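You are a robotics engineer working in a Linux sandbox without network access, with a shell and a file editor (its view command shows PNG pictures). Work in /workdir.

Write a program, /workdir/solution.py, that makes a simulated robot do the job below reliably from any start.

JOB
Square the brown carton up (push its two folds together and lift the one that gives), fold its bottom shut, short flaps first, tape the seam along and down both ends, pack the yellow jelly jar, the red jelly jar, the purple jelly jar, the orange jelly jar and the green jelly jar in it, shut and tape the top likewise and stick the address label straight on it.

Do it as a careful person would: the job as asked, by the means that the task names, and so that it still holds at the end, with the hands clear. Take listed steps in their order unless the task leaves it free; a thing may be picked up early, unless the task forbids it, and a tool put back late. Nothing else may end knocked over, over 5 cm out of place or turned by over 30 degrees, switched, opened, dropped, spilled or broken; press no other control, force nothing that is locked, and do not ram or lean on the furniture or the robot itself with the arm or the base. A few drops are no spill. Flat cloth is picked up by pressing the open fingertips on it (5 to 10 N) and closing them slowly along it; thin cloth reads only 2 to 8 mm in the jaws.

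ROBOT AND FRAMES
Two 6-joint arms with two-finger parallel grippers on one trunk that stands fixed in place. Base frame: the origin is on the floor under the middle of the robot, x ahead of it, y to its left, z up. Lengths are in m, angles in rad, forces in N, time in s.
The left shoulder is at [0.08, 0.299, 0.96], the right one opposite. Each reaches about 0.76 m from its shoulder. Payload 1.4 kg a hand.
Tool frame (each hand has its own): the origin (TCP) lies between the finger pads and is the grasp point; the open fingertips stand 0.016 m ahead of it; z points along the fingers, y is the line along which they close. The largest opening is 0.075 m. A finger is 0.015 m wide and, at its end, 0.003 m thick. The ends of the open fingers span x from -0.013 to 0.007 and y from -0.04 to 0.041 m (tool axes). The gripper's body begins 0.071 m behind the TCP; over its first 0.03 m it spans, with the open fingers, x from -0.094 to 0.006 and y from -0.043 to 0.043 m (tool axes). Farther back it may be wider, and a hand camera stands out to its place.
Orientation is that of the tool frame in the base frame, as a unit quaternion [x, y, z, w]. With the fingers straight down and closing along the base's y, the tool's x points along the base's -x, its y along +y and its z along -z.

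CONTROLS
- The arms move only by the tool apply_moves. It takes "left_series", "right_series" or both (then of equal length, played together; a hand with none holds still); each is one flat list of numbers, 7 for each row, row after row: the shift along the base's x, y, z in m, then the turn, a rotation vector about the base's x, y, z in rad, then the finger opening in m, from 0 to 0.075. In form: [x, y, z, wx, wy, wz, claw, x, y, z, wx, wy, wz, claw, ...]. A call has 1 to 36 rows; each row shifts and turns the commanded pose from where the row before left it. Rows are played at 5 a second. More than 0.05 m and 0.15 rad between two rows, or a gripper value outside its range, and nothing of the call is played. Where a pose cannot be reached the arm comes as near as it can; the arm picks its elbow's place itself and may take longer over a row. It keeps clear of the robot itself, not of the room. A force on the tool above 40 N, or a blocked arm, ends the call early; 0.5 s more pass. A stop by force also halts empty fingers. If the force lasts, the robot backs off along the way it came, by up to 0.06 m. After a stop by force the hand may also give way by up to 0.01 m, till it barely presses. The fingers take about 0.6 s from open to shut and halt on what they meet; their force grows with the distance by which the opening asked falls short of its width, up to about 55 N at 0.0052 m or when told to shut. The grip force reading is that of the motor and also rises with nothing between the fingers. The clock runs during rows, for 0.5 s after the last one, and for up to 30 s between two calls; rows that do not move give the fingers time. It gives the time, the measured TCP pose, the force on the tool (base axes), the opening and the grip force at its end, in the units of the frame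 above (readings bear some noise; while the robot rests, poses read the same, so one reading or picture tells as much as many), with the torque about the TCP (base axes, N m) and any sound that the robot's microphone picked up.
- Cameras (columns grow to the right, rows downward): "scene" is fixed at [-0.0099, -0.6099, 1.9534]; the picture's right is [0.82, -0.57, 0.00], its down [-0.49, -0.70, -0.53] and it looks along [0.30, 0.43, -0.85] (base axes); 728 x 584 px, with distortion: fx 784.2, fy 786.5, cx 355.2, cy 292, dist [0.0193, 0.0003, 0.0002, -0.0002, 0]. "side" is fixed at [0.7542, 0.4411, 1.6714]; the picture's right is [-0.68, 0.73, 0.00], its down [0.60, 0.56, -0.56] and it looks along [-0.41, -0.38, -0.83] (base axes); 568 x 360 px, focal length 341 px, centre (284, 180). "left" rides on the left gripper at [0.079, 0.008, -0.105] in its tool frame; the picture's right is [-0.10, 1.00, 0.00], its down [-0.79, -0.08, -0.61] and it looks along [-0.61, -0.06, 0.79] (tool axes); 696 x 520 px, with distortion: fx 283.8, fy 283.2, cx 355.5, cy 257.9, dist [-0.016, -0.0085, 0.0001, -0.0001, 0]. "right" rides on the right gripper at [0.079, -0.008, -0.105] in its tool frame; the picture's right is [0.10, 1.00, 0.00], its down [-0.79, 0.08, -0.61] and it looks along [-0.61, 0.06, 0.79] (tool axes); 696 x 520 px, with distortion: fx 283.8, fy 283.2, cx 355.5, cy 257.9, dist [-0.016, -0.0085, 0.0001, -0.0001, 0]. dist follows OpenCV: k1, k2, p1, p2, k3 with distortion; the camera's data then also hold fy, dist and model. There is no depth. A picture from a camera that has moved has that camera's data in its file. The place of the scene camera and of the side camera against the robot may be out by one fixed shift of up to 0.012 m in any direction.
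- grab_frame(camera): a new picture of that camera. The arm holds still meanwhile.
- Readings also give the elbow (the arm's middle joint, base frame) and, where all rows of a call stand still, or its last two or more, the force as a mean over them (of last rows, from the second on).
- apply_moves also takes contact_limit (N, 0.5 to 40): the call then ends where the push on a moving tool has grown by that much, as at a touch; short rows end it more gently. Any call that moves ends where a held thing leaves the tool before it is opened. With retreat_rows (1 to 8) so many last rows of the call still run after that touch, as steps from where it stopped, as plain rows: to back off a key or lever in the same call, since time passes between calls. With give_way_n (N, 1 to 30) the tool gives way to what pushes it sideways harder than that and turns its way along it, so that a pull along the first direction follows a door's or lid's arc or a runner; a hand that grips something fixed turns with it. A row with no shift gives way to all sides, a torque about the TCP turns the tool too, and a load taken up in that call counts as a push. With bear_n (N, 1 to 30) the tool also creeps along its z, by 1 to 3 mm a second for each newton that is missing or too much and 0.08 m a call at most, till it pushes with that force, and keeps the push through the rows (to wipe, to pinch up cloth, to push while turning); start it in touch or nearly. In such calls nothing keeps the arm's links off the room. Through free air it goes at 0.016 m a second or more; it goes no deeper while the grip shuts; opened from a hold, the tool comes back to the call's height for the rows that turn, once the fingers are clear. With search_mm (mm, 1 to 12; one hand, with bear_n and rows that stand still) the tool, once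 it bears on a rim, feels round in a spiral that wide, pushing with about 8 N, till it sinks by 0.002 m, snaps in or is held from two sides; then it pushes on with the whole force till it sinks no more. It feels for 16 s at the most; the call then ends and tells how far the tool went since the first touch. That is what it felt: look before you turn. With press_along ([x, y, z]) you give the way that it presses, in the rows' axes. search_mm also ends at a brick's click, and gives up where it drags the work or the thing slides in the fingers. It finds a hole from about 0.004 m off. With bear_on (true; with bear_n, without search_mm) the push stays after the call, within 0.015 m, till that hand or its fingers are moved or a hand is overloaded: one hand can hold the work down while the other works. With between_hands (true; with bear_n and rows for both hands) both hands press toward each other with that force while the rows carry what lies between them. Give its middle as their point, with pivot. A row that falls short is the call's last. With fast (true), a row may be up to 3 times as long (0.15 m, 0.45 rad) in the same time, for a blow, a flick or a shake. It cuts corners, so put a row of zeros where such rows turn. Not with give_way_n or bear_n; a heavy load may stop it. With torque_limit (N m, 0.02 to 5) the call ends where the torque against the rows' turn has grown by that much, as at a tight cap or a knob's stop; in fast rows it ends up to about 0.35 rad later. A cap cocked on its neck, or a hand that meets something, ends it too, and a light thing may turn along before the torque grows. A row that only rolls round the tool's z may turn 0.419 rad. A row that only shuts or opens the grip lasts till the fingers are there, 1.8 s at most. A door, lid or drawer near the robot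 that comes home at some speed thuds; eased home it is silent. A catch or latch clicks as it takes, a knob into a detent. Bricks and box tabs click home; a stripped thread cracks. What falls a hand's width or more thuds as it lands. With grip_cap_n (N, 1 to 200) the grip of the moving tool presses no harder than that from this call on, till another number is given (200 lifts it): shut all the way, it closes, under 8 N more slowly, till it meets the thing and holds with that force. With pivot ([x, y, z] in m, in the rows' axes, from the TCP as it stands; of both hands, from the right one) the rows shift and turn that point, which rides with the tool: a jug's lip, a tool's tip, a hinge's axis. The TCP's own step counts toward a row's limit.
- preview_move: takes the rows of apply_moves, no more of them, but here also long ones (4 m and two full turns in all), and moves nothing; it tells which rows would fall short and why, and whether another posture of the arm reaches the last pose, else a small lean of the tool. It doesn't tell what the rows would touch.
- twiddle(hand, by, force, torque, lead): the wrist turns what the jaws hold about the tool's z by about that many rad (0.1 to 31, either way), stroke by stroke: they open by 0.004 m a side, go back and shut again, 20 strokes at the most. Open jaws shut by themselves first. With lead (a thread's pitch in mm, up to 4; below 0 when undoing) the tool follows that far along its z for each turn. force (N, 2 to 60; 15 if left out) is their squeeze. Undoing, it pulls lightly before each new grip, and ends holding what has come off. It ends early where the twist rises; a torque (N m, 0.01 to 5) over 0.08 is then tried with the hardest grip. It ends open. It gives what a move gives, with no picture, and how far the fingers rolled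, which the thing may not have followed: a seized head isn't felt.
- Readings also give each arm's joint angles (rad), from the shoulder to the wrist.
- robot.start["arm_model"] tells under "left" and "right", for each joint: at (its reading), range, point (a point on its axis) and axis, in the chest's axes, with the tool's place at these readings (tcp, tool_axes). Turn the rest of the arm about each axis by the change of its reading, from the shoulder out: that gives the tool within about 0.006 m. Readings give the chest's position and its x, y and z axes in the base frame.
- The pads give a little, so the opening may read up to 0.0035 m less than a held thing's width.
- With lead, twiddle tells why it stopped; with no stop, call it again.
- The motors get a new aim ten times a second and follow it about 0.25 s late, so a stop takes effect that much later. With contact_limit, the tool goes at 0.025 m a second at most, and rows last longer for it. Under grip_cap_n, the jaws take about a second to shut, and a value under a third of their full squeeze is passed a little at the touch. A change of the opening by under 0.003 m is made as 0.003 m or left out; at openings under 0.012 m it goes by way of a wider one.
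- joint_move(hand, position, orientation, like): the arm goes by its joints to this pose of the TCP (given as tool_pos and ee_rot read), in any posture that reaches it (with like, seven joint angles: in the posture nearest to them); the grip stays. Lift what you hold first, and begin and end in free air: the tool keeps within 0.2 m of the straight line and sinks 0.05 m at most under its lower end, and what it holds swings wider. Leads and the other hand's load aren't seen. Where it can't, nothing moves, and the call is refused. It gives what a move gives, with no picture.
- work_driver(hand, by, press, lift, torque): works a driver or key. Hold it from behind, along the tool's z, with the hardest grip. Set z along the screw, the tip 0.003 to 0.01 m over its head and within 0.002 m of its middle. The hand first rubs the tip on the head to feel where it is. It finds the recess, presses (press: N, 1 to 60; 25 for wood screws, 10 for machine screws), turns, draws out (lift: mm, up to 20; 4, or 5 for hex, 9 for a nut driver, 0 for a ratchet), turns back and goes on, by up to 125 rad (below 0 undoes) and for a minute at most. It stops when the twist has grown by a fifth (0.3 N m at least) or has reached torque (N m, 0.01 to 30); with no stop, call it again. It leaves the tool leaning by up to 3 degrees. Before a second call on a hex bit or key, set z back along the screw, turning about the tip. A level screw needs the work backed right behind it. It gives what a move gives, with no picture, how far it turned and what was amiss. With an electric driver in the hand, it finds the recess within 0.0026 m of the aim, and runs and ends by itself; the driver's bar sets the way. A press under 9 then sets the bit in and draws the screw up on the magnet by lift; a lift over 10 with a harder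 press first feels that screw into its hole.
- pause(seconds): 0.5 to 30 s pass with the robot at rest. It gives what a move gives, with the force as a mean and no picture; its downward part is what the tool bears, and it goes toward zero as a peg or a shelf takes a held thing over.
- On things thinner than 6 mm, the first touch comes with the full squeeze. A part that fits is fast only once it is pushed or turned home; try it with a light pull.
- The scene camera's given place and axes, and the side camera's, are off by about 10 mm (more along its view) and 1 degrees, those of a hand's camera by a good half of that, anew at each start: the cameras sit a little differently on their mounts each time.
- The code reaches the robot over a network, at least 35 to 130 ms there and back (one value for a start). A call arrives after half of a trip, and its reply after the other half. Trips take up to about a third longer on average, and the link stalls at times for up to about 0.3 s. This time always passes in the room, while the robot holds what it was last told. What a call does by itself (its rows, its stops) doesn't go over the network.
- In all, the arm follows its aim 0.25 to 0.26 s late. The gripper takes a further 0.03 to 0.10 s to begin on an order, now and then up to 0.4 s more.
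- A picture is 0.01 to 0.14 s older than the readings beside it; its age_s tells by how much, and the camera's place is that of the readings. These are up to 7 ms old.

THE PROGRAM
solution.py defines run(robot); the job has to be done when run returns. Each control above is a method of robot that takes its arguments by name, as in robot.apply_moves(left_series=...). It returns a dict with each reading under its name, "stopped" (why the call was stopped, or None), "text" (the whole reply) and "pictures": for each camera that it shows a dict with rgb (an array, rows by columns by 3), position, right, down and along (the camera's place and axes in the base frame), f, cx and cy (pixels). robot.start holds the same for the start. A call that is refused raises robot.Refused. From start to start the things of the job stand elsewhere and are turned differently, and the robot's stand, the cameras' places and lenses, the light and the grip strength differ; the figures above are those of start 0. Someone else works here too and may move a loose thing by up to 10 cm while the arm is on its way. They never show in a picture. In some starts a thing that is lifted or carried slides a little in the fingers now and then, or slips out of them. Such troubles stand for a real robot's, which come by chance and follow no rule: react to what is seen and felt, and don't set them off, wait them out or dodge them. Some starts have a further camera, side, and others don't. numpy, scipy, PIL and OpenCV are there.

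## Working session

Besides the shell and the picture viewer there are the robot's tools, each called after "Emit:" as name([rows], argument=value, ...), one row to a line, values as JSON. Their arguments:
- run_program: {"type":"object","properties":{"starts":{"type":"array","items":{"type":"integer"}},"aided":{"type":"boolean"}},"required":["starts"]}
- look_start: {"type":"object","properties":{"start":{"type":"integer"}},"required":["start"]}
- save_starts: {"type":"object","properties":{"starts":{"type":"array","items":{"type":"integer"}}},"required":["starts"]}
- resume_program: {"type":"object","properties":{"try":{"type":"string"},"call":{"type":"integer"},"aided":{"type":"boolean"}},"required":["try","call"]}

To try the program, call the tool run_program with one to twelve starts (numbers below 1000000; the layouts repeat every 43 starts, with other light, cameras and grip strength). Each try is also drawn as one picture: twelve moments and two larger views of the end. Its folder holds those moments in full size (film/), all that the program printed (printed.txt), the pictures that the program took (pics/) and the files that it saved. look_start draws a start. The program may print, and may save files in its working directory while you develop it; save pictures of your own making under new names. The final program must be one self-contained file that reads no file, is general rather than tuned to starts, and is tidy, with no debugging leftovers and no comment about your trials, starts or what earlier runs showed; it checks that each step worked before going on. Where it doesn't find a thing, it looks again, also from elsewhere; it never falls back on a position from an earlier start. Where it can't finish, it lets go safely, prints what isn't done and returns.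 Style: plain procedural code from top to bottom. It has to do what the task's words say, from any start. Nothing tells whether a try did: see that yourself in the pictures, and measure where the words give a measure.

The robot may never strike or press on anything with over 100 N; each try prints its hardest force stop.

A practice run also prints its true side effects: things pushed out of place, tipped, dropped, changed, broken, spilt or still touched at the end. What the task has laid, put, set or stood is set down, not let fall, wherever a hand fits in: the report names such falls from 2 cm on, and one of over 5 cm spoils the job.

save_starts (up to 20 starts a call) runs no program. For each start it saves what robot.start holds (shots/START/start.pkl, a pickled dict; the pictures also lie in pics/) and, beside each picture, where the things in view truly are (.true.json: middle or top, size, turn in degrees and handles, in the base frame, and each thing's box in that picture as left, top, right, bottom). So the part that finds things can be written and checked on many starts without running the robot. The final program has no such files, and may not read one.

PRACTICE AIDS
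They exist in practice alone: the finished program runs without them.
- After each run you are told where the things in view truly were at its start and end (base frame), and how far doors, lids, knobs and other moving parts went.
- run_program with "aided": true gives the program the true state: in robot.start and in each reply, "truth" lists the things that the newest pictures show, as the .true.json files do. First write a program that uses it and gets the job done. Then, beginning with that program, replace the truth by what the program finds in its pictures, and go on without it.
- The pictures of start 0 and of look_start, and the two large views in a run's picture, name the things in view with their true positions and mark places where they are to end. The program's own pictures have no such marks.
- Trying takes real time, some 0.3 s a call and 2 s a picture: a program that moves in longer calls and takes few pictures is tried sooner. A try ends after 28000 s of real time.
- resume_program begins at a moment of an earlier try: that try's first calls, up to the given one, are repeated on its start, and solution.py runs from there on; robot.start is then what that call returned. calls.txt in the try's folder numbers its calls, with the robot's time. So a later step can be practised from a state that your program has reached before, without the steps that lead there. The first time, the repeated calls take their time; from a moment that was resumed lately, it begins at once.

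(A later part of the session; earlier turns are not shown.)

View /workdir/v/board.png

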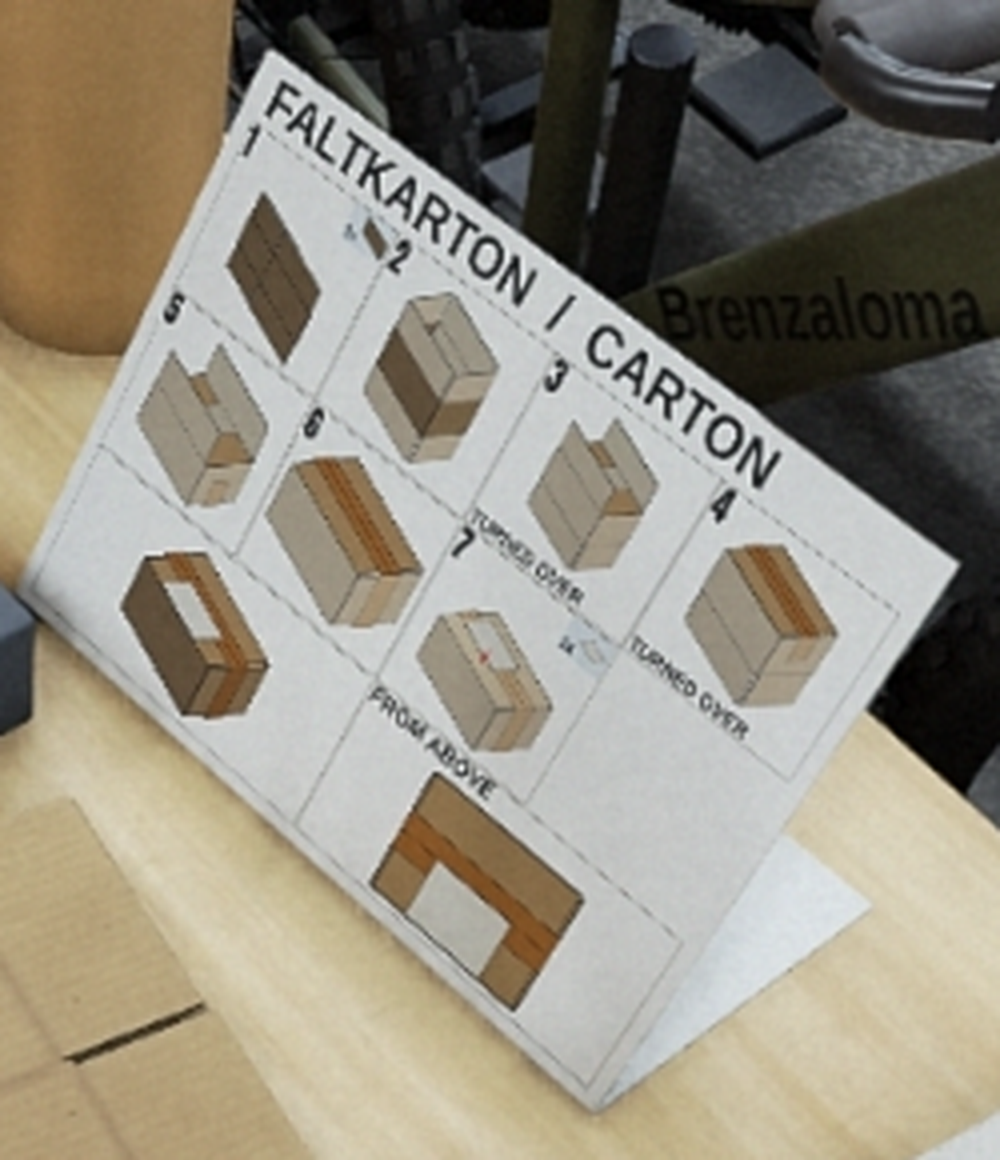

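View /workdir/v/m1.png

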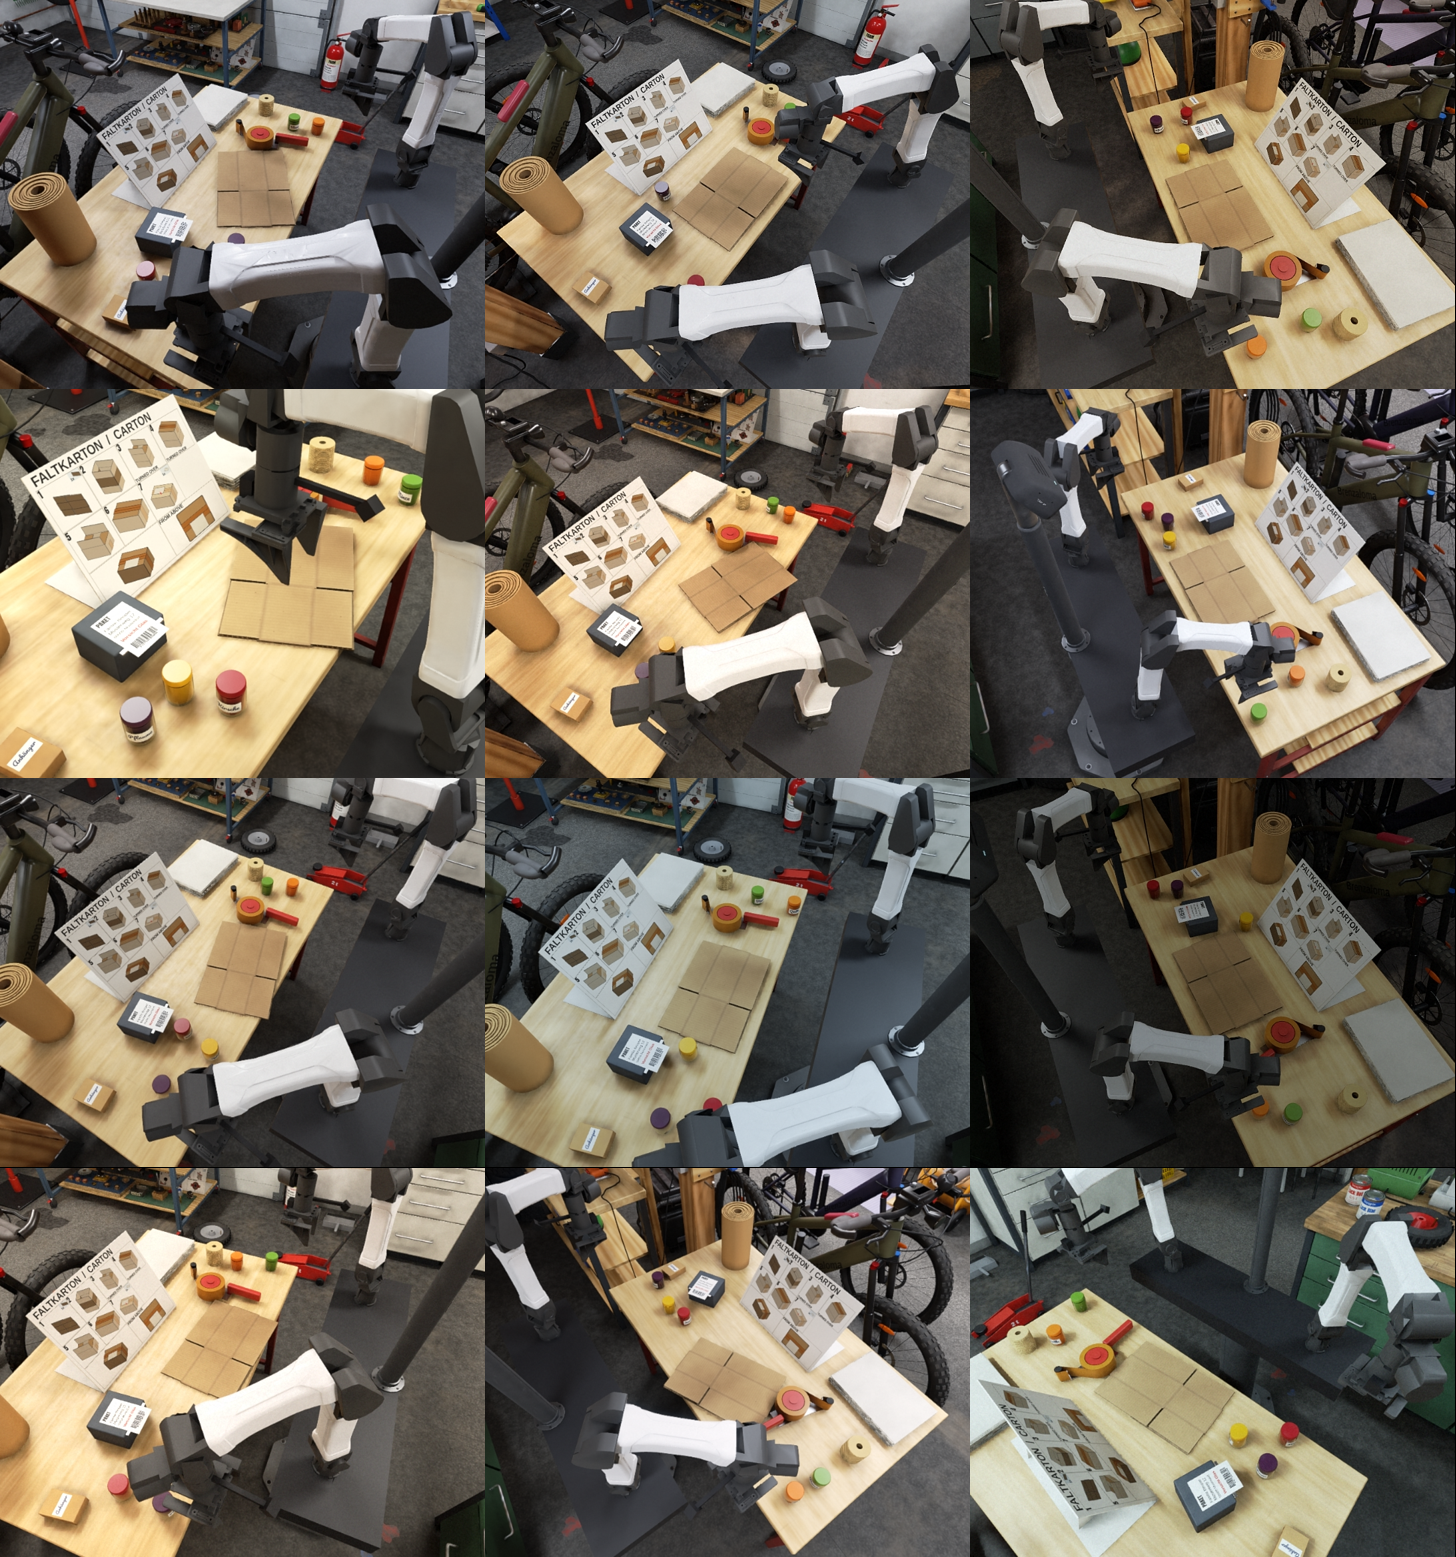

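```bash
cd /workdir; cat > lay.py <<'E'
import json,glob,pickle,numpy as np
def things(s):
    T={}
    for f in glob.glob(f'/workdir/shots/{s}/pics/*.true.json'):
        for t in json.load(open(f))['things']:
            T[(t['name'],tuple(t.get('centre',t.get('top'))))]=t
    return list(T.values())
if __name__=='__main__':
  names=set()
  for s in range(43):
    T=things(s)
    d=pickle.load(open(f'shots/{s}/start.pkl','rb'))
    g=lambda n:[t for t in T if t['name']==n]
    f=lambda n:' '.join('(%.2f,%.2f,%d)'%(*(t.get('centre') or t.get('top'))[:2],t['yaw']) for t in g(n))
    names|={t['name'] for t in T}
    print(s,'C',f('brown carton') or 'i'+f('brown carton inside'),'G',f('red tape gun'),'L',f('address label'),'J',' '.join('(%.2f,%.2f)'%tuple(t['centre'][:2]) for t in g('jelly jar')),'S' if 'side' in d['pictures'] else '-', d['pictures']['scene']['position'].round(1), 'z',g('jelly jar')[0]['foot_top_z'][0])
  print(names)
E
python3 lay.py
```

```text
0 C (0.47,0.10,-99) G (0.50,-0.25,5) L (0.54,0.30,-89) J (0.40,0.29) (0.35,0.45) (0.46,0.43) (0.39,-0.45) (0.49,-0.43) S [-0.  -0.6  2. ] z 0.74
1 C (0.48,-0.12,-62) G (0.56,-0.43,10) L (0.64,0.14,-79) J (0.54,0.26) (0.62,0.28) (0.45,0.09) (0.41,-0.59) (0.51,-0.57) S [0.2 0.6 1.6] z 0.74
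2 C (0.49,0.09,-90) G  L (0.59,0.30,-90) J (0.41,0.47) (0.37,0.35) (0.68,0.17) (0.41,-0.48) (0.54,-0.46) S [0.1 0.5 1.7] z 0.74
3 C (0.49,0.04,-90) G (0.54,-0.35,5) L (0.59,0.26,-90) J (0.47,0.21) (0.55,0.40) (0.42,0.40) (0.41,-0.49) (0.57,-0.49) S [ 0.2 -0.6  1.7] z 0.74
4 C (0.42,0.07,-65) G (0.54,-0.25,9) L (0.58,0.34,-92) J (0.46,0.36) (0.38,0.33) (0.47,0.45) (0.46,-0.44) (0.35,-0.41) S [0.1 0.7 1.5] z 0.74
5 C (0.47,0.03,-111) G (0.55,-0.23,19) L (0.64,0.35,-88) J (0.49,0.32) (0.39,0.39) (0.50,0.42) (0.44,-0.45) (0.53,-0.47) S [0.1 0.6 1.6] z 0.74
6 C i(0.45,0.14,-90) G (0.54,-0.25,5) L (0.59,0.35,-90) J (0.40,0.31) (0.39,0.49) (0.43,0.40) (0.54,-0.38) (0.37,-0.43) S [-0.  -0.9  2.3] z 0.74
7 C (0.46,0.07,-74) G (0.54,-0.24,2) L (0.61,0.33,-79) J (0.41,0.32) (0.51,0.31) (0.46,0.47) (0.48,-0.42) (0.57,-0.38) S [0.2 0.6 1.7] z 0.74
8 C (0.49,0.04,-90) G (0.54,-0.35,5) L (0.59,0.26,-90) J (0.49,0.19) (0.37,0.32) (0.48,0.39) (0.36,-0.48) (0.50,-0.49) S [0.3 0.5 1.7] z 0.74
9 C (0.51,0.07,-89) G (0.55,-0.30,11) L (0.51,0.27,-99) J (0.69,0.17) (0.43,0.47) (0.52,0.43) (0.41,-0.46) (0.48,-0.51) S [ 0.1 -0.7  2. ] z 0.74
10 C (0.47,0.05,-96) G (0.56,-0.27,-4) L (0.58,0.34,-86) J (0.40,0.30) (0.51,0.50) (0.39,0.50) (0.56,-0.43) (0.43,-0.48) S [0.2 0.7 1.7] z 0.74
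11 C (0.45,-0.09,-65) G (0.57,-0.37,-6) L (0.64,0.22,-62) J (0.49,0.25) (0.51,0.16) (0.52,0.40) (0.42,-0.57) (0.51,-0.59) S [ 0.2 -0.6  1.7] z 0.74
12 C (0.43,0.08,-85) G (0.46,-0.25,6) L (0.58,0.32,-110) J (0.42,0.28) (0.33,0.38) (0.44,0.39) (0.52,-0.43) (0.37,-0.50) S [0.8 0.5 1.7] z 0.74
13 C (0.49,-0.01,-90) G (0.54,-0.40,5) L (0.59,0.20,-90) J (0.44,0.40) (0.48,0.20) (0.59,0.33) (0.41,-0.60) (0.57,-0.53) S [0.6 1.1 1.6] z 0.74
14 C (0.49,0.06,-78) G (0.57,-0.30,8) L (0.62,0.24,-85) J (0.44,0.26) (0.40,0.47) (0.58,0.37) (0.38,-0.47) (0.52,-0.52) S [ 0.3 -0.6  1.7] z 0.74
15 C (0.43,0.07,-77) G (0.56,-0.23,2) L (0.62,0.34,-102) J (0.41,0.30) (0.43,0.38) (0.62,0.47) (0.46,-0.35) (0.40,-0.45) S [1.1 0.4 1.5] z 0.74
16 C (0.49,0.06,-64) G (0.56,-0.28,12) L (0.55,0.33,-123) J (0.48,0.54) (0.42,0.32) (0.42,0.43) (0.41,-0.51) (0.52,-0.47) S [ 0.2 -0.5  1.7] z 0.74
17 C (0.45,0.09,-90) G (0.49,-0.30,5) L (0.54,0.30,-90) J (0.33,0.44) (0.41,0.34) (0.43,0.44) (0.51,-0.43) (0.37,-0.50) S [ 0.2 -0.7  1.7] z 0.74
18 C (0.48,0.06,-101) G (0.51,-0.32,0) L (0.58,0.27,-75) J (0.45,0.47) (0.39,0.29) (0.35,0.42) (0.38,-0.51) (0.51,-0.45) S [1.  0.3 1.6] z 0.74
19 C (0.45,-0.01,-90) G (0.49,-0.40,5) L (0.54,0.20,-90) J (0.47,0.13) (0.42,0.22) (0.41,0.33) (0.31,-0.53) (0.51,-0.56) S [ 0.8 -0.7  1.6] z 0.74
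20 C (0.49,0.04,-90) G (0.54,-0.35,5) L (0.59,0.26,-90) J (0.50,0.26) (0.38,0.38) (0.48,0.43) (0.40,-0.54) (0.49,-0.51) S [0.3 0.6 1.6] z 0.74
21 C (0.49,-0.07,-90) G (0.54,-0.45,5) L (0.59,0.15,-90) J (0.67,-0.10) (0.46,0.17) (0.48,0.09) (0.54,-0.64) (0.39,-0.62) S [0.  0.3 1.7] z 0.74
22 C (0.48,0.11,-85) G (0.52,-0.21,10) L (0.65,0.36,-88) J (0.43,0.39) (0.38,0.31) (0.54,0.42) (0.45,-0.35) (0.42,-0.45) S [0.4 0.8 1.4] z 0.74
23 C (0.41,0.16,-70) G (0.50,-0.27,-5) L (0.59,0.25,-95) J (0.58,0.44) (0.49,0.37) (0.47,0.45) (0.39,-0.54) (0.46,-0.40) S [-0.  -0.7  2. ] z 0.74
24 C i(0.44,0.10,-118) G  L (0.59,0.29,-86) J (0.44,0.27) (0.58,0.43) (0.40,0.36) (0.37,-0.40) (0.48,-0.43) S [ 0.1 -0.8  1.9] z 0.74
25 C (0.47,0.06,-102) G (0.55,-0.29,-2) L (0.62,0.29,-100) J (0.41,0.30) (0.47,0.46) (0.64,0.43) (0.40,-0.41) (0.44,-0.52) S [0.2 0.6 1.7] z 0.74
26 C (0.45,0.04,-92) G (0.52,-0.29,5) L (0.62,0.27,-103) J (0.45,0.22) (0.40,0.39) (0.54,0.37) (0.42,-0.44) (0.54,-0.57) S [0.3 0.7 1.6] z 0.74
27 C (0.46,0.02,-60) G (0.57,-0.30,-5) L (0.53,0.32,-92) J (0.39,0.27) (0.40,0.40) (0.50,0.50) (0.41,-0.49) (0.52,-0.50) S [0.2 0.6 1.7] z 0.74
28 C (0.49,-0.01,-90) G (0.54,-0.40,5) L (0.59,0.20,-90) J (0.68,0.01) (0.42,0.35) (0.51,0.28) (0.58,-0.57) (0.45,-0.54) S [0.3 0.6 1.6] z 0.74
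29 C (0.53,-0.13,-101) G (0.59,-0.48,-10) L (0.56,0.12,-66) J (0.43,0.25) (0.39,0.05) (0.40,0.39) (0.41,-0.62) (0.53,-0.63) S [ 0.1 -0.6  1.7] z 0.74
30 C (0.48,0.19,-96) G (0.54,-0.23,5) L (0.64,0.39,-103) J (0.51,0.56) (0.38,0.36) (0.51,0.45) (0.43,-0.36) (0.51,-0.42) S [0.2 0.8 1.5] z 0.74
31 C (0.47,0.13,-62) G (0.52,-0.23,3) L (0.61,0.34,-70) J (0.39,0.31) (0.51,0.56) (0.46,0.44) (0.41,-0.47) (0.57,-0.39) S [ 0.3 -0.7  1.6] z 0.74
32 C (0.43,0.06,-68) G (0.59,-0.28,11) L (0.58,0.34,-98) J (0.43,0.28) (0.40,0.44) (0.41,0.53) (0.48,-0.46) (0.40,-0.42) S [ 0.2 -0.5  1.7] z 0.74
33 C (0.49,0.04,-90) G (0.54,-0.35,5) L (0.59,0.26,-90) J (0.47,0.20) (0.49,0.29) (0.43,0.44) (0.41,-0.46) (0.45,-0.56) S [1.2 0.5 1.4] z 0.74
34 C (0.40,0.05,-109) G (0.48,-0.21,11) L (0.58,0.36,-96) J (0.62,0.21) (0.36,0.36) (0.37,0.54) (0.41,-0.46) (0.40,-0.37) S [ 0.8 -0.7  1.5] z 0.74
35 C (0.44,-0.12,-90) G (0.54,-0.47,4) L (0.61,0.16,-92) J (0.68,0.04) (0.46,0.10) (0.41,0.29) (0.49,-0.62) (0.56,-0.64) S [0.  0.3 1.7] z 0.74
36 C (0.44,-0.06,-80) G (0.54,-0.41,-1) L (0.62,0.19,-95) J (0.48,0.23) (0.40,0.43) (0.50,0.38) (0.43,-0.59) (0.52,-0.60) S [0.2 0.6 1.6] z 0.74
37 C (0.46,0.07,-96) G (0.55,-0.28,4) L (0.56,0.35,-103) J (0.40,0.56) (0.40,0.34) (0.60,0.47) (0.38,-0.41) (0.52,-0.40) S [0.4 0.9 1.4] z 0.74
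38 C i(0.45,0.14,-90) G (0.54,-0.25,5) L (0.59,0.35,-90) J (0.42,0.36) (0.39,0.52) (0.47,0.47) (0.55,-0.45) (0.38,-0.44) S [-0.  -0.7  1.9] z 0.74
39 C (0.50,0.06,-71) G (0.57,-0.32,-4) L (0.60,0.28,-108) J (0.42,0.26) (0.48,0.36) (0.49,0.45) (0.40,-0.54) (0.46,-0.45) S [0.2 0.6 1.7] z 0.74
40 C (0.47,0.12,-67) G  L (0.63,0.34,-89) J (0.42,0.31) (0.40,0.50) (0.57,0.46) (0.40,-0.39) (0.56,-0.41) S [ 0.  -1.1  2.1] z 0.74
41 C (0.49,0.09,-90) G (0.54,-0.30,5) L (0.59,0.30,-90) J (0.51,0.29) (0.38,0.44) (0.38,0.29) (0.38,-0.47) (0.50,-0.47) S [ 1.2 -0.2  1.5] z 0.74
42 C (0.48,-0.05,-81) G  L (0.62,0.23,-94) J (0.67,0.01) (0.43,0.41) (0.42,0.29) (0.57,-0.62) (0.59,-0.49) S [0.2 0.5 1.7] z 0.74
{'brown carton back top flap', 'brown carton back wall', 'brown carton back bottom flap', 'jelly jar', 'brown carton left bottom flap', 'brown carton', 'brown carton right wall', 'brown carton front bottom flap', 'brown carton inside', 'brown carton left top flap', 'parcel twine', 'gift tag box', 'brown carton right top flap', 'brown carton front top flap', 'red tape gun', 'brown carton right bottom flap', 'brown carton left wall', 'label feeder', 'address label'}
```

```bash
cd /workdir; cat > solution.py <<'E'
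import numpy as np, os, sys, time, json
from scipy.spatial.transform import Rotation as Rot

def run(robot):
    print(os.getcwd(), os.listdir('.'))
    print([a for a in dir(robot) if not a.startswith('_')])
    st=robot.start
    print(st.keys())
    print(json.dumps(st.get('truth')))
    cur={h:(np.array(st[h+'_tool_pos']),Rot.from_quat(st[h+'_ee_rot'])) for h in('left','right')}
    def go(h,p,R,claw=0.075):
        p0,R0=cur[h]; p=np.array(p)
        w=(R*R0.inv()).as_rotvec()
        n=int(max(1,np.ceil(np.linalg.norm(p-p0)/0.04),np.ceil(np.linalg.norm(w)/0.14)))
        t=time.time()
        r=robot.apply_moves(**{h+'_series':(list((p-p0)/n)+list(w/n)+[claw])*n})
        cur[h]=(p,R)
        print('real',time.time()-t, 'cmd',p, R.as_quat().round(3))
        print(r['text'], list(r['pictures'].keys()), r.keys())
        return r
    D=Rot.from_quat([0,1,0,0])
    def pitch(a): return Rot.from_rotvec([0,np.radians(a),0])*D
    go('right',[0.45,-0.26,0.92],pitch(15))
    t=time.time(); r=robot.grab_frame(camera='right'); print('grab',time.time()-t, r['text'], r.get('truth'))
    go('right',[0.55,-0.26,0.88],pitch(25))
    r=robot.grab_frame(camera='right')
    go('left',[0.45,0.30,0.88],pitch(0))
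    r=robot.grab_frame(camera='left')
    r=robot.grab_frame(camera='scene')
    r=robot.grab_frame(camera='side')
E
```

```text
(no output)
```

Emit:
run_program(starts=[0], aided=true)

```text
start 0: the program ran to its end; ended at 4 s after 8 calls; force stops 0; side effects: none; picture: runs/004_start0/film.png
truly, at the start (base frame, m): brown carton middle [0.471, 0.103, 0.742], turned -99.0 degrees; jelly jar middle [0.396, 0.29, 0.772], turned 55.0 degrees; brown carton inside top [0.427, 0.11, 0.818], turned -99.0 degrees; jelly jar middle [0.346, 0.448, 0.772], turned -96.0 degrees; jelly jar middle [0.46, 0.433, 0.772], turned 130.0 degrees; jelly jar middle [0.391, -0.45, 0.772], turned 171.0 degrees; jelly jar middle [0.492, -0.428, 0.772], turned 122.0 degrees; address label middle [0.542, 0.301, 0.815], turned -89.0 degrees; brown carton left bottom flap middle [0.393, 0.151, 0.748], turned to 0.0 degrees (shut 90.0, open 0.0); brown carton front bottom flap middle [0.383, 0.117, 0.742], turned to 0.0 degrees (shut 90.0, open 0.0); brown carton left wall middle [0.477, 0.138, 0.748], turned to 2.0 degrees (shut 90.0, open 0.0); label feeder middle [0.568, 0.302, 0.777], turned -89.0 degrees; red tape gun middle [0.499, -0.254, 0.769], turned 5.0 degrees; brown carton left top flap middle [0.561, 0.124, 0.748], turned to 0.0 degrees (shut 90.0, open 0.0); parcel twine middle [0.61, -0.44, 0.778], turned -90.0 degrees; brown carton front top flap middle [0.559, 0.089, 0.742], turned to 0.0 degrees (shut 90.0, open 0.0)
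truly, at the end (base frame, m): brown carton middle [0.471, 0.103, 0.742], turned -99.0 degrees; jelly jar middle [0.396, 0.29, 0.772], turned 55.0 degrees; brown carton inside top [0.427, 0.11, 0.818], turned -99.0 degrees; jelly jar middle [0.346, 0.448, 0.772], turned -96.0 degrees; jelly jar middle [0.46, 0.433, 0.772], turned 130.0 degrees; jelly jar middle [0.391, -0.45, 0.772], turned 171.0 degrees; jelly jar middle [0.492, -0.428, 0.772], turned 122.0 degrees; address label middle [0.542, 0.301, 0.815], turned -89.0 degrees; label feeder middle [0.568, 0.302, 0.777], turned -89.0 degrees; brown carton left bottom flap middle [0.393, 0.151, 0.748], turned to 0.0 degrees (shut 90.0, open 0.0); red tape gun middle [0.499, -0.254, 0.769], turned 5.0 degrees; brown carton left wall middle [0.477, 0.138, 0.748], turned to 2.0 degrees (shut 90.0, open 0.0); brown carton front bottom flap middle [0.383, 0.117, 0.742], turned to 0.0 degrees (shut 90.0, open 0.0); brown carton left top flap middle [0.561, 0.124, 0.748], turned to 0.0 degrees (shut 90.0, open 0.0); brown carton front top flap middle [0.559, 0.089, 0.742], turned to 0.0 degrees (shut 90.0, open 0.0); parcel twine middle [0.61, -0.44, 0.778], turned -90.0 degrees
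truly, parts that move: brown carton left bottom flap turns from 90 (shut) to 0 (open) degrees: 0 at the start, 0 to 0 on the way, 0 at the end; brown carton front bottom flap turns from 90 (shut) to 0 (open) degrees: 0 at the start, 0 to 0 on the way, 0 at the end; brown carton left wall turns from 90 (shut) to 0 (open) degrees: 2 at the start, 2 to 2 on the way, 2 at the end; brown carton left top flap turns from 90 (shut) to 0 (open) degrees: 0 at the start, 0 to 0 on the way, 0 at the end; brown carton front top flap turns from 90 (shut) to 0 (open) degrees: 0 at the start, 0 to 0 on the way, 0 at the end; brown carton right wall turns from 90 (shut) to 0 (open) degrees: 2 at the start, 2 to 2 on the way, 2 at the end; brown carton right top flap turns from 90 (shut) to 0 (open) degrees: -0 at the start, -0 to -0 on the way, -0 at the end; brown carton right bottom flap turns from 90 (shut) to 0 (open) degrees: -0 at the start, -0 to -0 on the way, -0 at the end
ing: 0.075
left_gripper_force: 0.0
left_joint angles: [0.073, 0.145, 0.0, 1.595, 1.4, 1.574, 0.073]
left_elbow: [0.1181, 0.296, 1.2209]
right_tool_pos: [0.4112, -0.2989, 0.9386]
right_ee_rot: [0.0, 0.996, -0.005, -0.092]
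right_ft_force: [-3.7, 0.1, -1.0]
right_torque: [-0.05, -0.05, -0.02]
right_opening: 0.075
right_gripper_force: 0.1
right_joint angles: [0.005, 0.684, 0.0, 1.121, 1.524, 1.58, 0.007]
right_elbow: [0.2471, -0.299, 1.165]
right hand out of reach, approached as far as the arm can: row 1 (row 1: joint 4 at its end (1 is at the shoulder); short by 0.033 m and 0.052 rad)
right joints allow a turn about the tool's z of: [2.094, -2.094]
chest position: [0.0, -0.0, 0.96]
chest axes: [[1.0, 0.0, 0.0], [0.0, 1.0, 0.0], [0.0, 0.0, 1.0]] [] dict_keys(['stopped', 'text', 'time_s', 'left_tool_pos', 'left_ee_rot', 'left_ft_force', 'left_torque', 'left_opening', 'left_gripper_force', 'left_joint angles', 'left_elbow', 'right_tool_pos', 'right_ee_rot', 'right_ft_force', 'right_torque', 'right_opening', 'right_gripper_force', 'right_joint angles', 'right_elbow', 'right hand out of reach, approached as far as the arm can', "right joints allow a turn about the tool's z of", 'chest position', 'chest axes', 'truth', 'pictures'])
real 1.6319606304168701 cmd [0.45 0.3  0.88] [0. 1. 0. 0.]
time_s: 4.1
left_tool_pos: [0.4469, 0.2989, 0.8799]
left_ee_rot: [0.0, 1.0, 0.001, -0.001]
left_ft_force: [-4.9, -1.0, -1.5]
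left_torque: [0.02, 0.06, 0.05]
left_opening: 0.075
left_gripper_force: 0.0
left_joint angles: [0.003, 0.667, 0.0, 1.332, 1.143, 1.573, 0.003]
left_elbow: [0.2429, 0.2989, 1.1671]
right_tool_pos: [0.4111, -0.299, 0.9386]
right_ee_rot: [0.0, 0.996, -0.005, -0.093]
right_ft_force: [-2.2, 0.1, -0.7]
right_torque: [0.0, -0.02, 0.05]
right_opening: 0.075
right_gripper_force: 0.0
right_joint angles: [0.005, 0.686, 0.0, 1.117, 1.527, 1.58, 0.007]
right_elbow: [0.2469, -0.2992, 1.164]
left joints allow a turn about the tool's z of: [2.094, -2.094]
chest position: [0.0, -0.0, 0.96]
chest axes: [[1.0, 0.0, 0.0], [0.0, 1.0, 0.0], [0.0, 0.0, 1.0]] [] dict_keys(['stopped', 'text', 'time_s', 'left_tool_pos', 'left_ee_rot', 'left_ft_force', 'left_torque', 'left_opening', 'left_gripper_force', 'left_joint angles', 'left_elbow', 'right_tool_pos', 'right_ee_rot', 'right_ft_force', 'right_torque', 'right_opening', 'right_gripper_force', 'right_joint angles', 'right_elbow', "left joints allow a turn about the tool's z of", 'chest position', 'chest axes', 'truth', 'pictures'])
```

```bash
cd /workdir; ls -R runs | head -60; head -c 2500 runs/004_start0/printed.txt; echo; cat runs/004_start0/calls.txt; grep -n "grab\|real" runs/004_start0/printed.txt | cut -c1-300
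```

```text
runs:
004_start0

runs/004_start0:
calls.txt
film
film.png
pics
printed.txt
solution.py

runs/004_start0/film:
00_0s.png
01_0s.png
02_0s.png
03_4s.png
04_4s.png
05_4s.png
06_4s.png
07_4s.png
08_4s.png
09_4s.png
10_4s.png
11_4s.png

runs/004_start0/pics:
000_left.json
000_left.png
000_right.json
000_right.png
000_scene.json
000_scene.png
000_side.json
000_side.png
002_right.json
002_right.png
004_right.json
004_right.png
006_left.json
006_left.png
007_scene.json
007_scene.png
008_side.json
008_side.png
/workdir/runs/004_start0 ['.link', 'solution.py', 'printed.txt', 'pics']
['Refused', 'start']
dict_keys(['stopped', 'text', 'time_s', 'left_tool_pos', 'left_ee_rot', 'left_ft_force', 'left_torque', 'left_opening', 'left_gripper_force', 'left_joint angles', 'left_elbow', 'right_tool_pos', 'right_ee_rot', 'right_ft_force', 'right_torque', 'right_opening', 'right_gripper_force', 'right_joint angles', 'right_elbow', 'chest position', 'chest axes', 'truth', 'pictures', 'arm_model'])
[{"name": "brown carton", "centre": [0.471, 0.103, 0.742], "size": [0.22, 0.101, 0.004], "yaw": -99.0, "tilt": 0, "foot_top_z": [0.74, 0.743]}, {"name": "jelly jar", "centre": [0.396, 0.29, 0.772], "size": [0.05, 0.05, 0.065], "yaw": 55.0, "tilt": 0, "foot_top_z": [0.74, 0.805]}, {"name": "brown carton inside", "top": [0.427, 0.11, 0.818], "size": [0.208, 0.138], "yaw": -99.0}, {"name": "jelly jar", "centre": [0.346, 0.448, 0.772], "size": [0.05, 0.05, 0.065], "yaw": -96.0, "tilt": 0, "foot_top_z": [0.74, 0.805]}, {"name": "jelly jar", "centre": [0.46, 0.433, 0.772], "size": [0.05, 0.05, 0.065], "yaw": 130.0, "tilt": 0, "foot_top_z": [0.74, 0.805]}, {"name": "jelly jar", "centre": [0.391, -0.45, 0.772], "size": [0.05, 0.05, 0.065], "yaw": 171.0, "tilt": 0, "foot_top_z": [0.74, 0.805]}, {"name":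 "jelly jar", "centre": [0.492, -0.428, 0.772], "size": [0.05, 0.05, 0.065], "yaw": 122.0, "tilt": 0, "foot_top_z": [0.74, 0.805]}, {"name": "address label", "centre": [0.542, 0.301, 0.815], "size": [0.076, 0.114, 0.0], "yaw": -89.0, "tilt": 0, "foot_top_z": [0.814, 0.816]}, {"name": "brown carton left bottom flap", "centre": [0.393, 0.151, 0.748], "handles": [[0.36, 0.132, 0.749]], "moves": "turns", "axis": [-0.16, -0.99, 0.03], "pivot": [0.43, 0.145, 0.748], "now": 0.0, "shut_open": [90.0, 0.0]}, {"name": "brown carton front bottom flap", "centre": [0.383, 0.117, 0.742], "handles": [[0.36, 0.157, 0.742]], "moves": "turns", "axis": [0.16, 0.99, 0.0], "pivot": [0.421, 0.111, 0.742], "now": 0.0, "shut_open": [90.0, 0.0]}, {"name": "brown carton left wall", "centre": [0.477, 0.138, 0.748], "moves": "turns", "axis": [-0.99, 0.16, 0.0], "pivot": [0.465, 0.064, 0.749], "now": 2.0, "shut_open": [90.0, 0.0]}, {"name": "label feeder", "centre": [0.568, 0.302, 0.777], "size": [0.12, 0.118, 0.075], "yaw": -89.0, "tilt": 0, "foot_top_z": [0.74, 0.815]}, {"name": "red tape gun", "centre": [0.499, -0.254, 0.769], "size": [0.307, 0.125, 0.058], "yaw": 5.0, "tilt": 0, "foot_top_z": [0.74, 0.798], "handles": 
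1 1.6 s apply_moves
2 1.7 s grab_frame
3 2.5 s apply_moves
4 2.5 s grab_frame
5 4.1 s apply_moves
6 4.1 s grab_frame
7 4.2 s grab_frame
8 4.3 s grab_frame
5:real 1.617194652557373 cmd [ 0.45 -0.26  0.92] [ 0.     0.991  0.    -0.131]
27:grab 1.9458439350128174 taken [{'name': 'brown carton', 'centre': [0.471, 0.103, 0.742], 'size': [0.22, 0.101, 0.004], 'yaw': -99.0, 'tilt': 0, 'foot_top_z': [0.74, 0.743]}, {'name': 'jelly jar', 'centre': [0.396, 0.29, 0.772], 'size': [0.05, 0.05, 0.065], 'yaw': 55.0, 'tilt': 0, 'foot_top_z': [0
28:real 0.796788215637207 cmd [ 0.55 -0.26  0.88] [ 0.     0.976  0.    -0.216]
50:real 1.6319606304168701 cmd [0.45 0.3  0.88] [0. 1. 0. 0.]
```

View /workdir/runs/004_start0/film.png

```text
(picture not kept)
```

View /workdir/runs/004_start0/pics/002_right.png

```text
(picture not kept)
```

View /workdir/runs/004_start0/pics/006_left.png

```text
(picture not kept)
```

```bash
cd /workdir; mkdir -p dev; cat > dev/kin.py <<'E'
import numpy as np
from scipy.spatial.transform import Rotation as Rot
BASE={'left':np.array([0.06,0.3,0.96]),'right':np.array([0.06,-0.3,0.96])}
L0,L1,L2,L3=0.02,0.264,0.2522,0.074
TOOL=np.array([0.0436,0,0.1664])
def Rz(a): c,s=np.cos(a),np.sin(a); return np.array([[c,-s,0],[s,c,0],[0,0,1.]])
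def Ry(a): c,s=np.cos(a),np.sin(a); return np.array([[c,0,s],[0,1.,0],[-s,0,c]])
def Rx(a): c,s=np.cos(a),np.sin(a); return np.array([[1.,0,0],[0,c,-s],[0,s,c]])
def fk_model(m,q):
    R=np.eye(3);t=np.zeros(3)
    for i in range(7):
        ax=np.array(m['axis'][i]);
        if not ax.any(): continue
        Ri=Rot.from_rotvec(ax/np.linalg.norm(ax)*(q[i]-m['at'][i])).as_matrix(); p=np.array(m['point'][i])
        t=t+R@(p-Ri@p); R=R@Ri
    return R@np.array(m['tcp'])+t+[0,0,0.96], R@np.array(m['tool_axes']).T
E
cat > dev/t1.py <<'E'
import pickle,numpy as np,sys
sys.path.insert(0,'/workdir/dev')
from kin import *
np.set_printoptions(precision=4,suppress=True)
for s in (0,1,2,7):
  d=pickle.load(open(f'/workdir/shots/{s}/start.pkl','rb'))
  for h in('left','right'):
    m=d['arm_model'][h]
    print(s,h,d[h+'_tool_pos'],d[h+'_ee_rot'])
    for q in ([0,0,0,np.pi/2,0,np.pi/2,0],[0,0,0,np.pi/2,np.pi/2,np.pi/2,0]):
        p,R=fk_model(m,q); print('  ',p,R.ravel())
d=pickle.load(open(f'/workdir/shots/0/start.pkl','rb'))
for h in('left','right'):
  m=d['arm_model'][h]
  for i in (0,1,3,4,5,6):
    q=np.array([0,0,0,np.pi/2,0,np.pi/2,0]); p0,R0=fk_model(m,q); q[i]+=0.1; p,R=fk_model(m,q); print(h,i,Rot.from_matrix(R@R0.T).as_rotvec()*10,(p-p0)*10)
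E
python3 dev/t1.py
```

```text
0 left [0.3254, 0.2778, 0.9988] [0.001, 1.0, 0.002, 0.001]
   [0.5653 0.3    1.2401] [ 0.0001  0.      1.      0.      1.     -0.     -1.      0.0001  0.0001]
   [0.281  0.3    1.0437] [-1.      0.0001  0.0001  0.0001  1.      0.     -0.0001  0.     -1.    ]
0 right [0.2933, -0.4139, 1.0065] [0.001, 1.0, -0.005, 0.001]
   [ 0.5653 -0.3     1.24  ] [-0.0001  0.      1.     -0.      1.     -0.     -1.      0.0001 -0.0001]
   [ 0.281  -0.3     1.0437] [-1.      0.0001 -0.0001 -0.      1.     -0.      0.0001 -0.     -1.    ]
1 left [0.2845, 0.4261, 0.9676] [0.0, 1.0, 0.006, -0.003]
   [0.5653 0.3    1.24  ] [ 0.      0.      1.      0.      1.     -0.     -1.      0.0001  0.    ]
   [0.281  0.3    1.0437] [-1.      0.0002  0.      0.0001  1.      0.0001 -0.      0.0001 -1.    ]
1 right [0.2341, -0.4972, 0.969] [0.001, 1.0, -0.006, 0.001]
   [ 0.5652 -0.2999  1.24  ] [ 0.0001 -0.      1.     -0.0001  1.      0.     -1.     -0.0001  0.0001]
   [ 0.281  -0.2999  1.0437] [-1.     -0.0001  0.0001 -0.0001  1.     -0.     -0.0001 -0.     -1.    ]
2 left [0.2398, 0.4915, 0.9667] [-0.001, 1.0, 0.008, -0.001]
   [0.5653 0.3    1.24  ] [-0.0002  0.0002  1.     -0.      1.     -0.0002 -1.     -0.     -0.0001]
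   [0.281  0.3    1.0437] [-1.     -0.     -0.0001  0.      1.     -0.0001  0.0002 -0.0001 -1.    ]
2 right [0.2646, -0.0643, 0.9688] [-0.002, 1.0, 0.003, -0.001]
   [ 0.5653 -0.3     1.2399] [-0.0002  0.0001  1.      0.      1.     -0.0001 -1.      0.     -0.0002]
   [ 0.281  -0.3     1.0437] [-1.     -0.     -0.0002  0.      1.     -0.0001  0.0002 -0.0001 -1.    ]
7 left [0.2284, 0.5011, 0.9672] [-0.001, 1.0, 0.007, -0.002]
   [0.5653 0.2999 1.2399] [-0.0002  0.      1.      0.      1.     -0.     -1.      0.0001 -0.0002]
   [0.2809 0.3    1.0436] [-1.      0.0001 -0.0002  0.0001  1.      0.      0.0002 -0.     -1.    ]
7 right [0.2895, -0.4216, 0.9936] [0.002, 1.0, -0.007, 0.003]
   [ 0.5654 -0.3     1.2399] [-0.0001  0.0001  1.      0.0001  1.     -0.0001 -1.      0.     -0.0001]
   [ 0.281  -0.3     1.0437] [-1.      0.     -0.0001  0.0001  1.     -0.0001  0.0001 -0.0001 -1.    ]
left 0 [ 0.  0. -1.] [-0.0253 -0.5044  0.    ]
left 1 [0. 1. 0.] [ 0.2554 -0.     -0.4985]
left 3 [ 0.  1. -0.] [-0.0082  0.     -0.4853]
left 4 [0. 1. 0.] [-0.0559  0.     -0.2377]
left 5 [-0.0001  0.      1.    ] [-0.0083  0.166  -0.    ]
left 6 [-1.      0.     -0.0001] [-0.     -0.044   0.0022]
right 0 [ 0. -0.  1.] [-0.0253  0.5045  0.    ]
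right 1 [-0.  1.  0.] [ 0.2553  0.     -0.4985]
right 3 [-0.  1. -0.] [-0.0083 -0.     -0.4853]
right 4 [-0.  1. -0.] [-0.0559 -0.     -0.2377]
right 5 [-0.0002 -0.     -1.    ] [-0.0083 -0.166   0.    ]
right 6 [ 1.     -0.     -0.0001] [0.     0.0439 0.0022]
```

```bash
cd /workdir; cat >> dev/kin.py <<'E'
R0=np.array([[0,0,1.],[0,1,0],[-1,0,0]])
LO=np.array([-2.58,-1.536,0.035,-1.536,-1.536,-2.059]); HI=np.array([2.58,2.059,3.054,1.536,1.536,2.059])
FA=np.arctan2(0.06,0.245); L2=np.hypot(0.06,0.245)
def ik(h,p,R):
    """yaw, shoulder, elbow, pitch, wyaw, roll (geometric signs), reach margin"""
    W=np.asarray(p)-R@np.array([0.044,0,0.1663])-BASE[h]
    psi=np.arctan2(W[1],W[0]); M=Rz(-psi)@R@R0.T
    a=M[:,0]; phi=np.arcsin(np.clip(a[1],-1,1)); th=np.arctan2(-a[2],a[0])
    if th<-np.pi/2: th+=2*np.pi
    N=(Ry(th)@Rz(phi)).T@M; rho=np.arctan2(N[2,1],N[1,1])
    r=np.hypot(W[0],W[1])-L3*np.cos(th)-L0; z=W[2]+L3*np.sin(th)
    d=np.hypot(r,z); dd=min(d,L1+L2-1e-6)
    el=np.arctan2(z,r)+np.arccos(np.clip((L1**2+dd**2-L2**2)/(2*L1*dd),-1,1))
    bend=np.pi-np.arccos(np.clip((L1**2+L2**2-dd**2)/(2*L1*L2),-1,1))
    q1=np.pi/2-el; q3=bend+FA
    q4=th-q1-(q3-np.pi/2)
    return np.array([psi,q1,q3,q4,phi,rho]), L1+L2-d
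def margin(h,p,R):
    q,m=ik(h,p,R)
    return min(np.min(q-LO),np.min(HI-q),m*8)
def fk(h,q):
    psi,q1,q3,q4,phi,rho=q
    A=Rz(psi); S=BASE[h]+A@[L0,0,0]; A=A@Ry(q1); E=S+A@[0,0,L1]; A=A@Ry(q3-np.pi/2); P4=E+A@[0.245,0,0.06]
    A=A@Ry(q4); W=P4+A@[L3,0,0]; R=A@Rz(phi)@Rx(rho)@R0
    return W+R@np.array([0.044,0,0.1663]),R,(S,E,P4,W)
def geo(h,j):
    s=-1 if h=='left' else 1
    return np.array([s*j[0],j[1],j[3],j[4],-s*(j[5]-np.pi/2),s*j[6]])
E
cat > dev/t2.py <<'E'
import pickle,numpy as np,sys
sys.path.insert(0,'/workdir/dev')
from kin import *
np.set_printoptions(precision=3,suppress=True,linewidth=200)
for s in (1,2):
  d=pickle.load(open(f'/workdir/shots/{s}/start.pkl','rb'))
  for h in('left','right'):
    print(ik(h,d[h+'_tool_pos'],Rot.from_quat(d[h+'_ee_rot']).as_matrix()),geo(h,d[h+'_joint angles']), fk(h,geo(h,d[h+'_joint angles']))[0],d[h+'_tool_pos'])
D=np.diag([-1.,1,-1])
for z in (0.76,0.85,0.93,1.0):
  for tilt in (0,25):
    print('z',z,'tilt',tilt)
    for x in np.arange(0.7,0.19,-0.05):
        row=''
        for y in np.arange(0.3,-0.71,-0.05):
            psi=np.arctan2(y+0.3,x-0.06)
            m=margin('right',[x,y,z],Rz(psi)@Ry(-np.radians(tilt))@D)
            row+=' #' if m>0.1 else ' +' if m>0 else ' .'
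        print('%.2f'%x,row)
E
python3 dev/t2.py
```

```text
(array([0.432, 0.095, 1.777, 1.271, 0.013, 0.432]), np.float64(0.14489546820124743)) [0.433 0.093 1.778 1.269 0.012 0.431] [0.284 0.426 0.968] [0.2845, 0.4261, 0.9676]
(array([-0.731,  0.076,  1.79 ,  1.266, -0.008, -0.729]), np.float64(0.14736830038413878)) [-0.731  0.077  1.789  1.267 -0.009 -0.73 ] [ 0.234 -0.498  0.969] [0.2341, -0.4972, 0.969]
(array([0.7  , 0.079, 1.797, 1.257, 0.014, 0.698]), np.float64(0.14853813885853878)) [0.702 0.079 1.798 1.258 0.012 0.698] [0.239 0.491 0.966] [0.2398, 0.4915, 0.9667]
(array([0.756, 0.268, 1.565, 1.306, 0.006, 0.752]), np.float64(0.10914614774942505)) [0.756 0.267 1.567 1.306 0.005 0.752] [ 0.264 -0.065  0.969] [0.2646, -0.0643, 0.9688]
z 0.76 tilt 0
0.70  . . . . . . . . . . . . . . . . . . . . .
0.65  . . . . . . . . . . . . . . . . . . . . .
0.60  . . . . . . . . . . . . . . . . . . . . .
0.55  . . . . . . . . . . . . + . . . . . . . .
0.50  . . . . . . . . + # # # # # # # + . . . .
0.45  . . . . . . . # # # # # # # # # # # . . .
0.40  . . . . . + # # # # # # # # # # # # # + .
0.35  . . . . . # # # # # # # # # # # # # # # .
0.30  . . . . # # # # # # # # # # # # # # # # #
0.25  . . . + # # # # # # # # # # # # # # # # #
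0.20  . . . # # # # # # # # # # # # # # # # # #
z 0.76 tilt 25
0.70  . . . . . . . . . . . . . . . . . . . . .
0.65  . . . . . . . . . . . + + + . . . . . . .
0.60  . . . . . . . + # # # # # # # # # + . . .
0.55  . . . . . . # # # # # # # # # # # # # . .
0.50  . . . . + # # # # # # # # # # # # # # # +
0.45  . . . + # # # # # # # # # # # # # # # # #
0.40  . . . # # # # # # # # # # # # # # # # # #
0.35  . . # # # # # # # # # # # # # # # # # # #
0.30  . . # # # # # # # # # # # # # # # # # # #
0.25  . # # # # # # # # # # # # # # # # # # # #
0.20  . # # # # # # # # # + . . . + # # # # # #
z 0.85 tilt 0
0.70  . . . . . . . . . . . . . . . . . . . . .
0.65  . . . . . . . . . . . . . . . . . . . . .
0.60  . . . . . . . . . . . . . . . . . . . . .
0.55  . . . . . . . . . . . . . . . . . . . . .
0.50  . . . . . . . . . + # # # # # + . . . . .
0.45  . . . . . . . + # # # # # # # # # + . . .
0.40  . . . . . . # # # # # # # # # # # # # . .
0.35  . . . . . # # # # # # # # # # # # # # # .
0.30  . . . . + # # # # # # # # # # # # # # # +
0.25  . . . . # # # # # # # # # # # # # # # # #
0.20  . . . + # # # # # # # # # # # # # # # # #
z 0.85 tilt 25
0.70  . . . . . . . . . . . . . . . . . . . . .
0.65  . . . . . . . . . . . . . . . . . . . . .
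0.60  . . . . . . . . + # # # # # # # + . . . .
0.55  . . . . . . + # # # # # # # # # # # + . .
0.50  . . . . . # # # # # # # # # # # # # # # .
0.45  . . . . # # # # # # # # # # # # # # # # #
0.40  . . . # # # # # # # # # # # # # # # # # #
0.35  . . + # # # # # # # # # # # # # # # # # #
0.30  . . # # # # # # # # # # # # # # # # # # #
0.25  . + # # # # # # # # # # # # # # # # # # #
0.20  . # # # # # # # # # # # # # # # # # # # #
z 0.93 tilt 0
0.70  . . . . . . . . . . . . . . . . . . . . .
0.65  . . . . . . . . . . . . . . . . . . . . .
0.60  . . . . . . . . . . . . . . . . . . . . .
0.55  . . . . . . . . . . . . . . . . . . . . .
0.50  . . . . . . . . . . . . . . . . . . . . .
0.45  . . . . . . . . . + # # # # # + . . . . .
0.40  . . . . . . . + # # # # # # # # # + . . .
0.35  . . . . . . + # # # # # # # # # # # + . .
0.30  . . . . . + # # # # # # # # # # # # # + .
0.25  . . . . . # # # # # # # # # # # # # # # .
0.20  . . . . + # # # # # # # # # # # # # # # +
z 0.93 tilt 25
0.70  . . . . . . . . . . . . . . . . . . . . .
0.65  . . . . . . . . . . . . . . . . . . . . .
0.60  . . . . . . . . . . + + # + + . . . . . .
0.55  . . . . . . . + # # # # # # # # # + . . .
0.50  . . . . . . # # # # # # # # # # # # # . .
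0.45  . . . . . # # # # # # # # # # # # # # # .
0.40  . . . . # # # # # # # # # # # # # # # # #
0.35  . . . # # # # # # # # # # # # # # # # # #
0.30  . . + # # # # # # # # # # # # # # # # # #
0.25  . . # # # # # # # # # # # # # # # # # # #
0.20  . . # # # # # # # # # # # # # # # # # # #
z 1.0 tilt 0
0.70  . . . . . . . . . . . . . . . . . . . . .
0.65  . . . . . . . . . . . . . . . . . . . . .
0.60  . . . . . . . . . . . . . . . . . . . . .
0.55  . . . . . . . . . . . . . . . . . . . . .
0.50  . . . . . . . . . . . . . . . . . . . . .
0.45  . . . . . . . . . . . . . . . . . . . . .
0.40  . . . . . . . . . . + + + + + . . . . . .
0.35  . . . . . . . . + + + # # # + + + . . . .
0.30  . . . . . . . + + # # # # # # # + + . . .
0.25  . . . . . . . + # # # # # # # # # + . . .
0.20  . . . . . . + # # # # + + + # # # # + . .
z 1.0 tilt 25
0.70  . . . . . . . . . . . . . . . . . . . . .
0.65  . . . . . . . . . . . . . . . . . . . . .
0.60  . . . . . . . . . . . . . . . . . . . . .
0.55  . . . . . . . . . + # # # # # + . . . . .
0.50  . . . . . . . + # # # # # # # # # + . . .
0.45  . . . . . . # # # # # # # # # # # # # . .
0.40  . . . . . # # # # # # # # # # # # # # # .
0.35  . . . . # # # # # # # # # # # # # # # # #
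0.30  . . . + # # # # # # # # # # # # # # # # #
0.25  . . . # # # # # # # # # # # # # # # # # #
0.20  . . . # # # # # # # # # # # # # # # # # #
```

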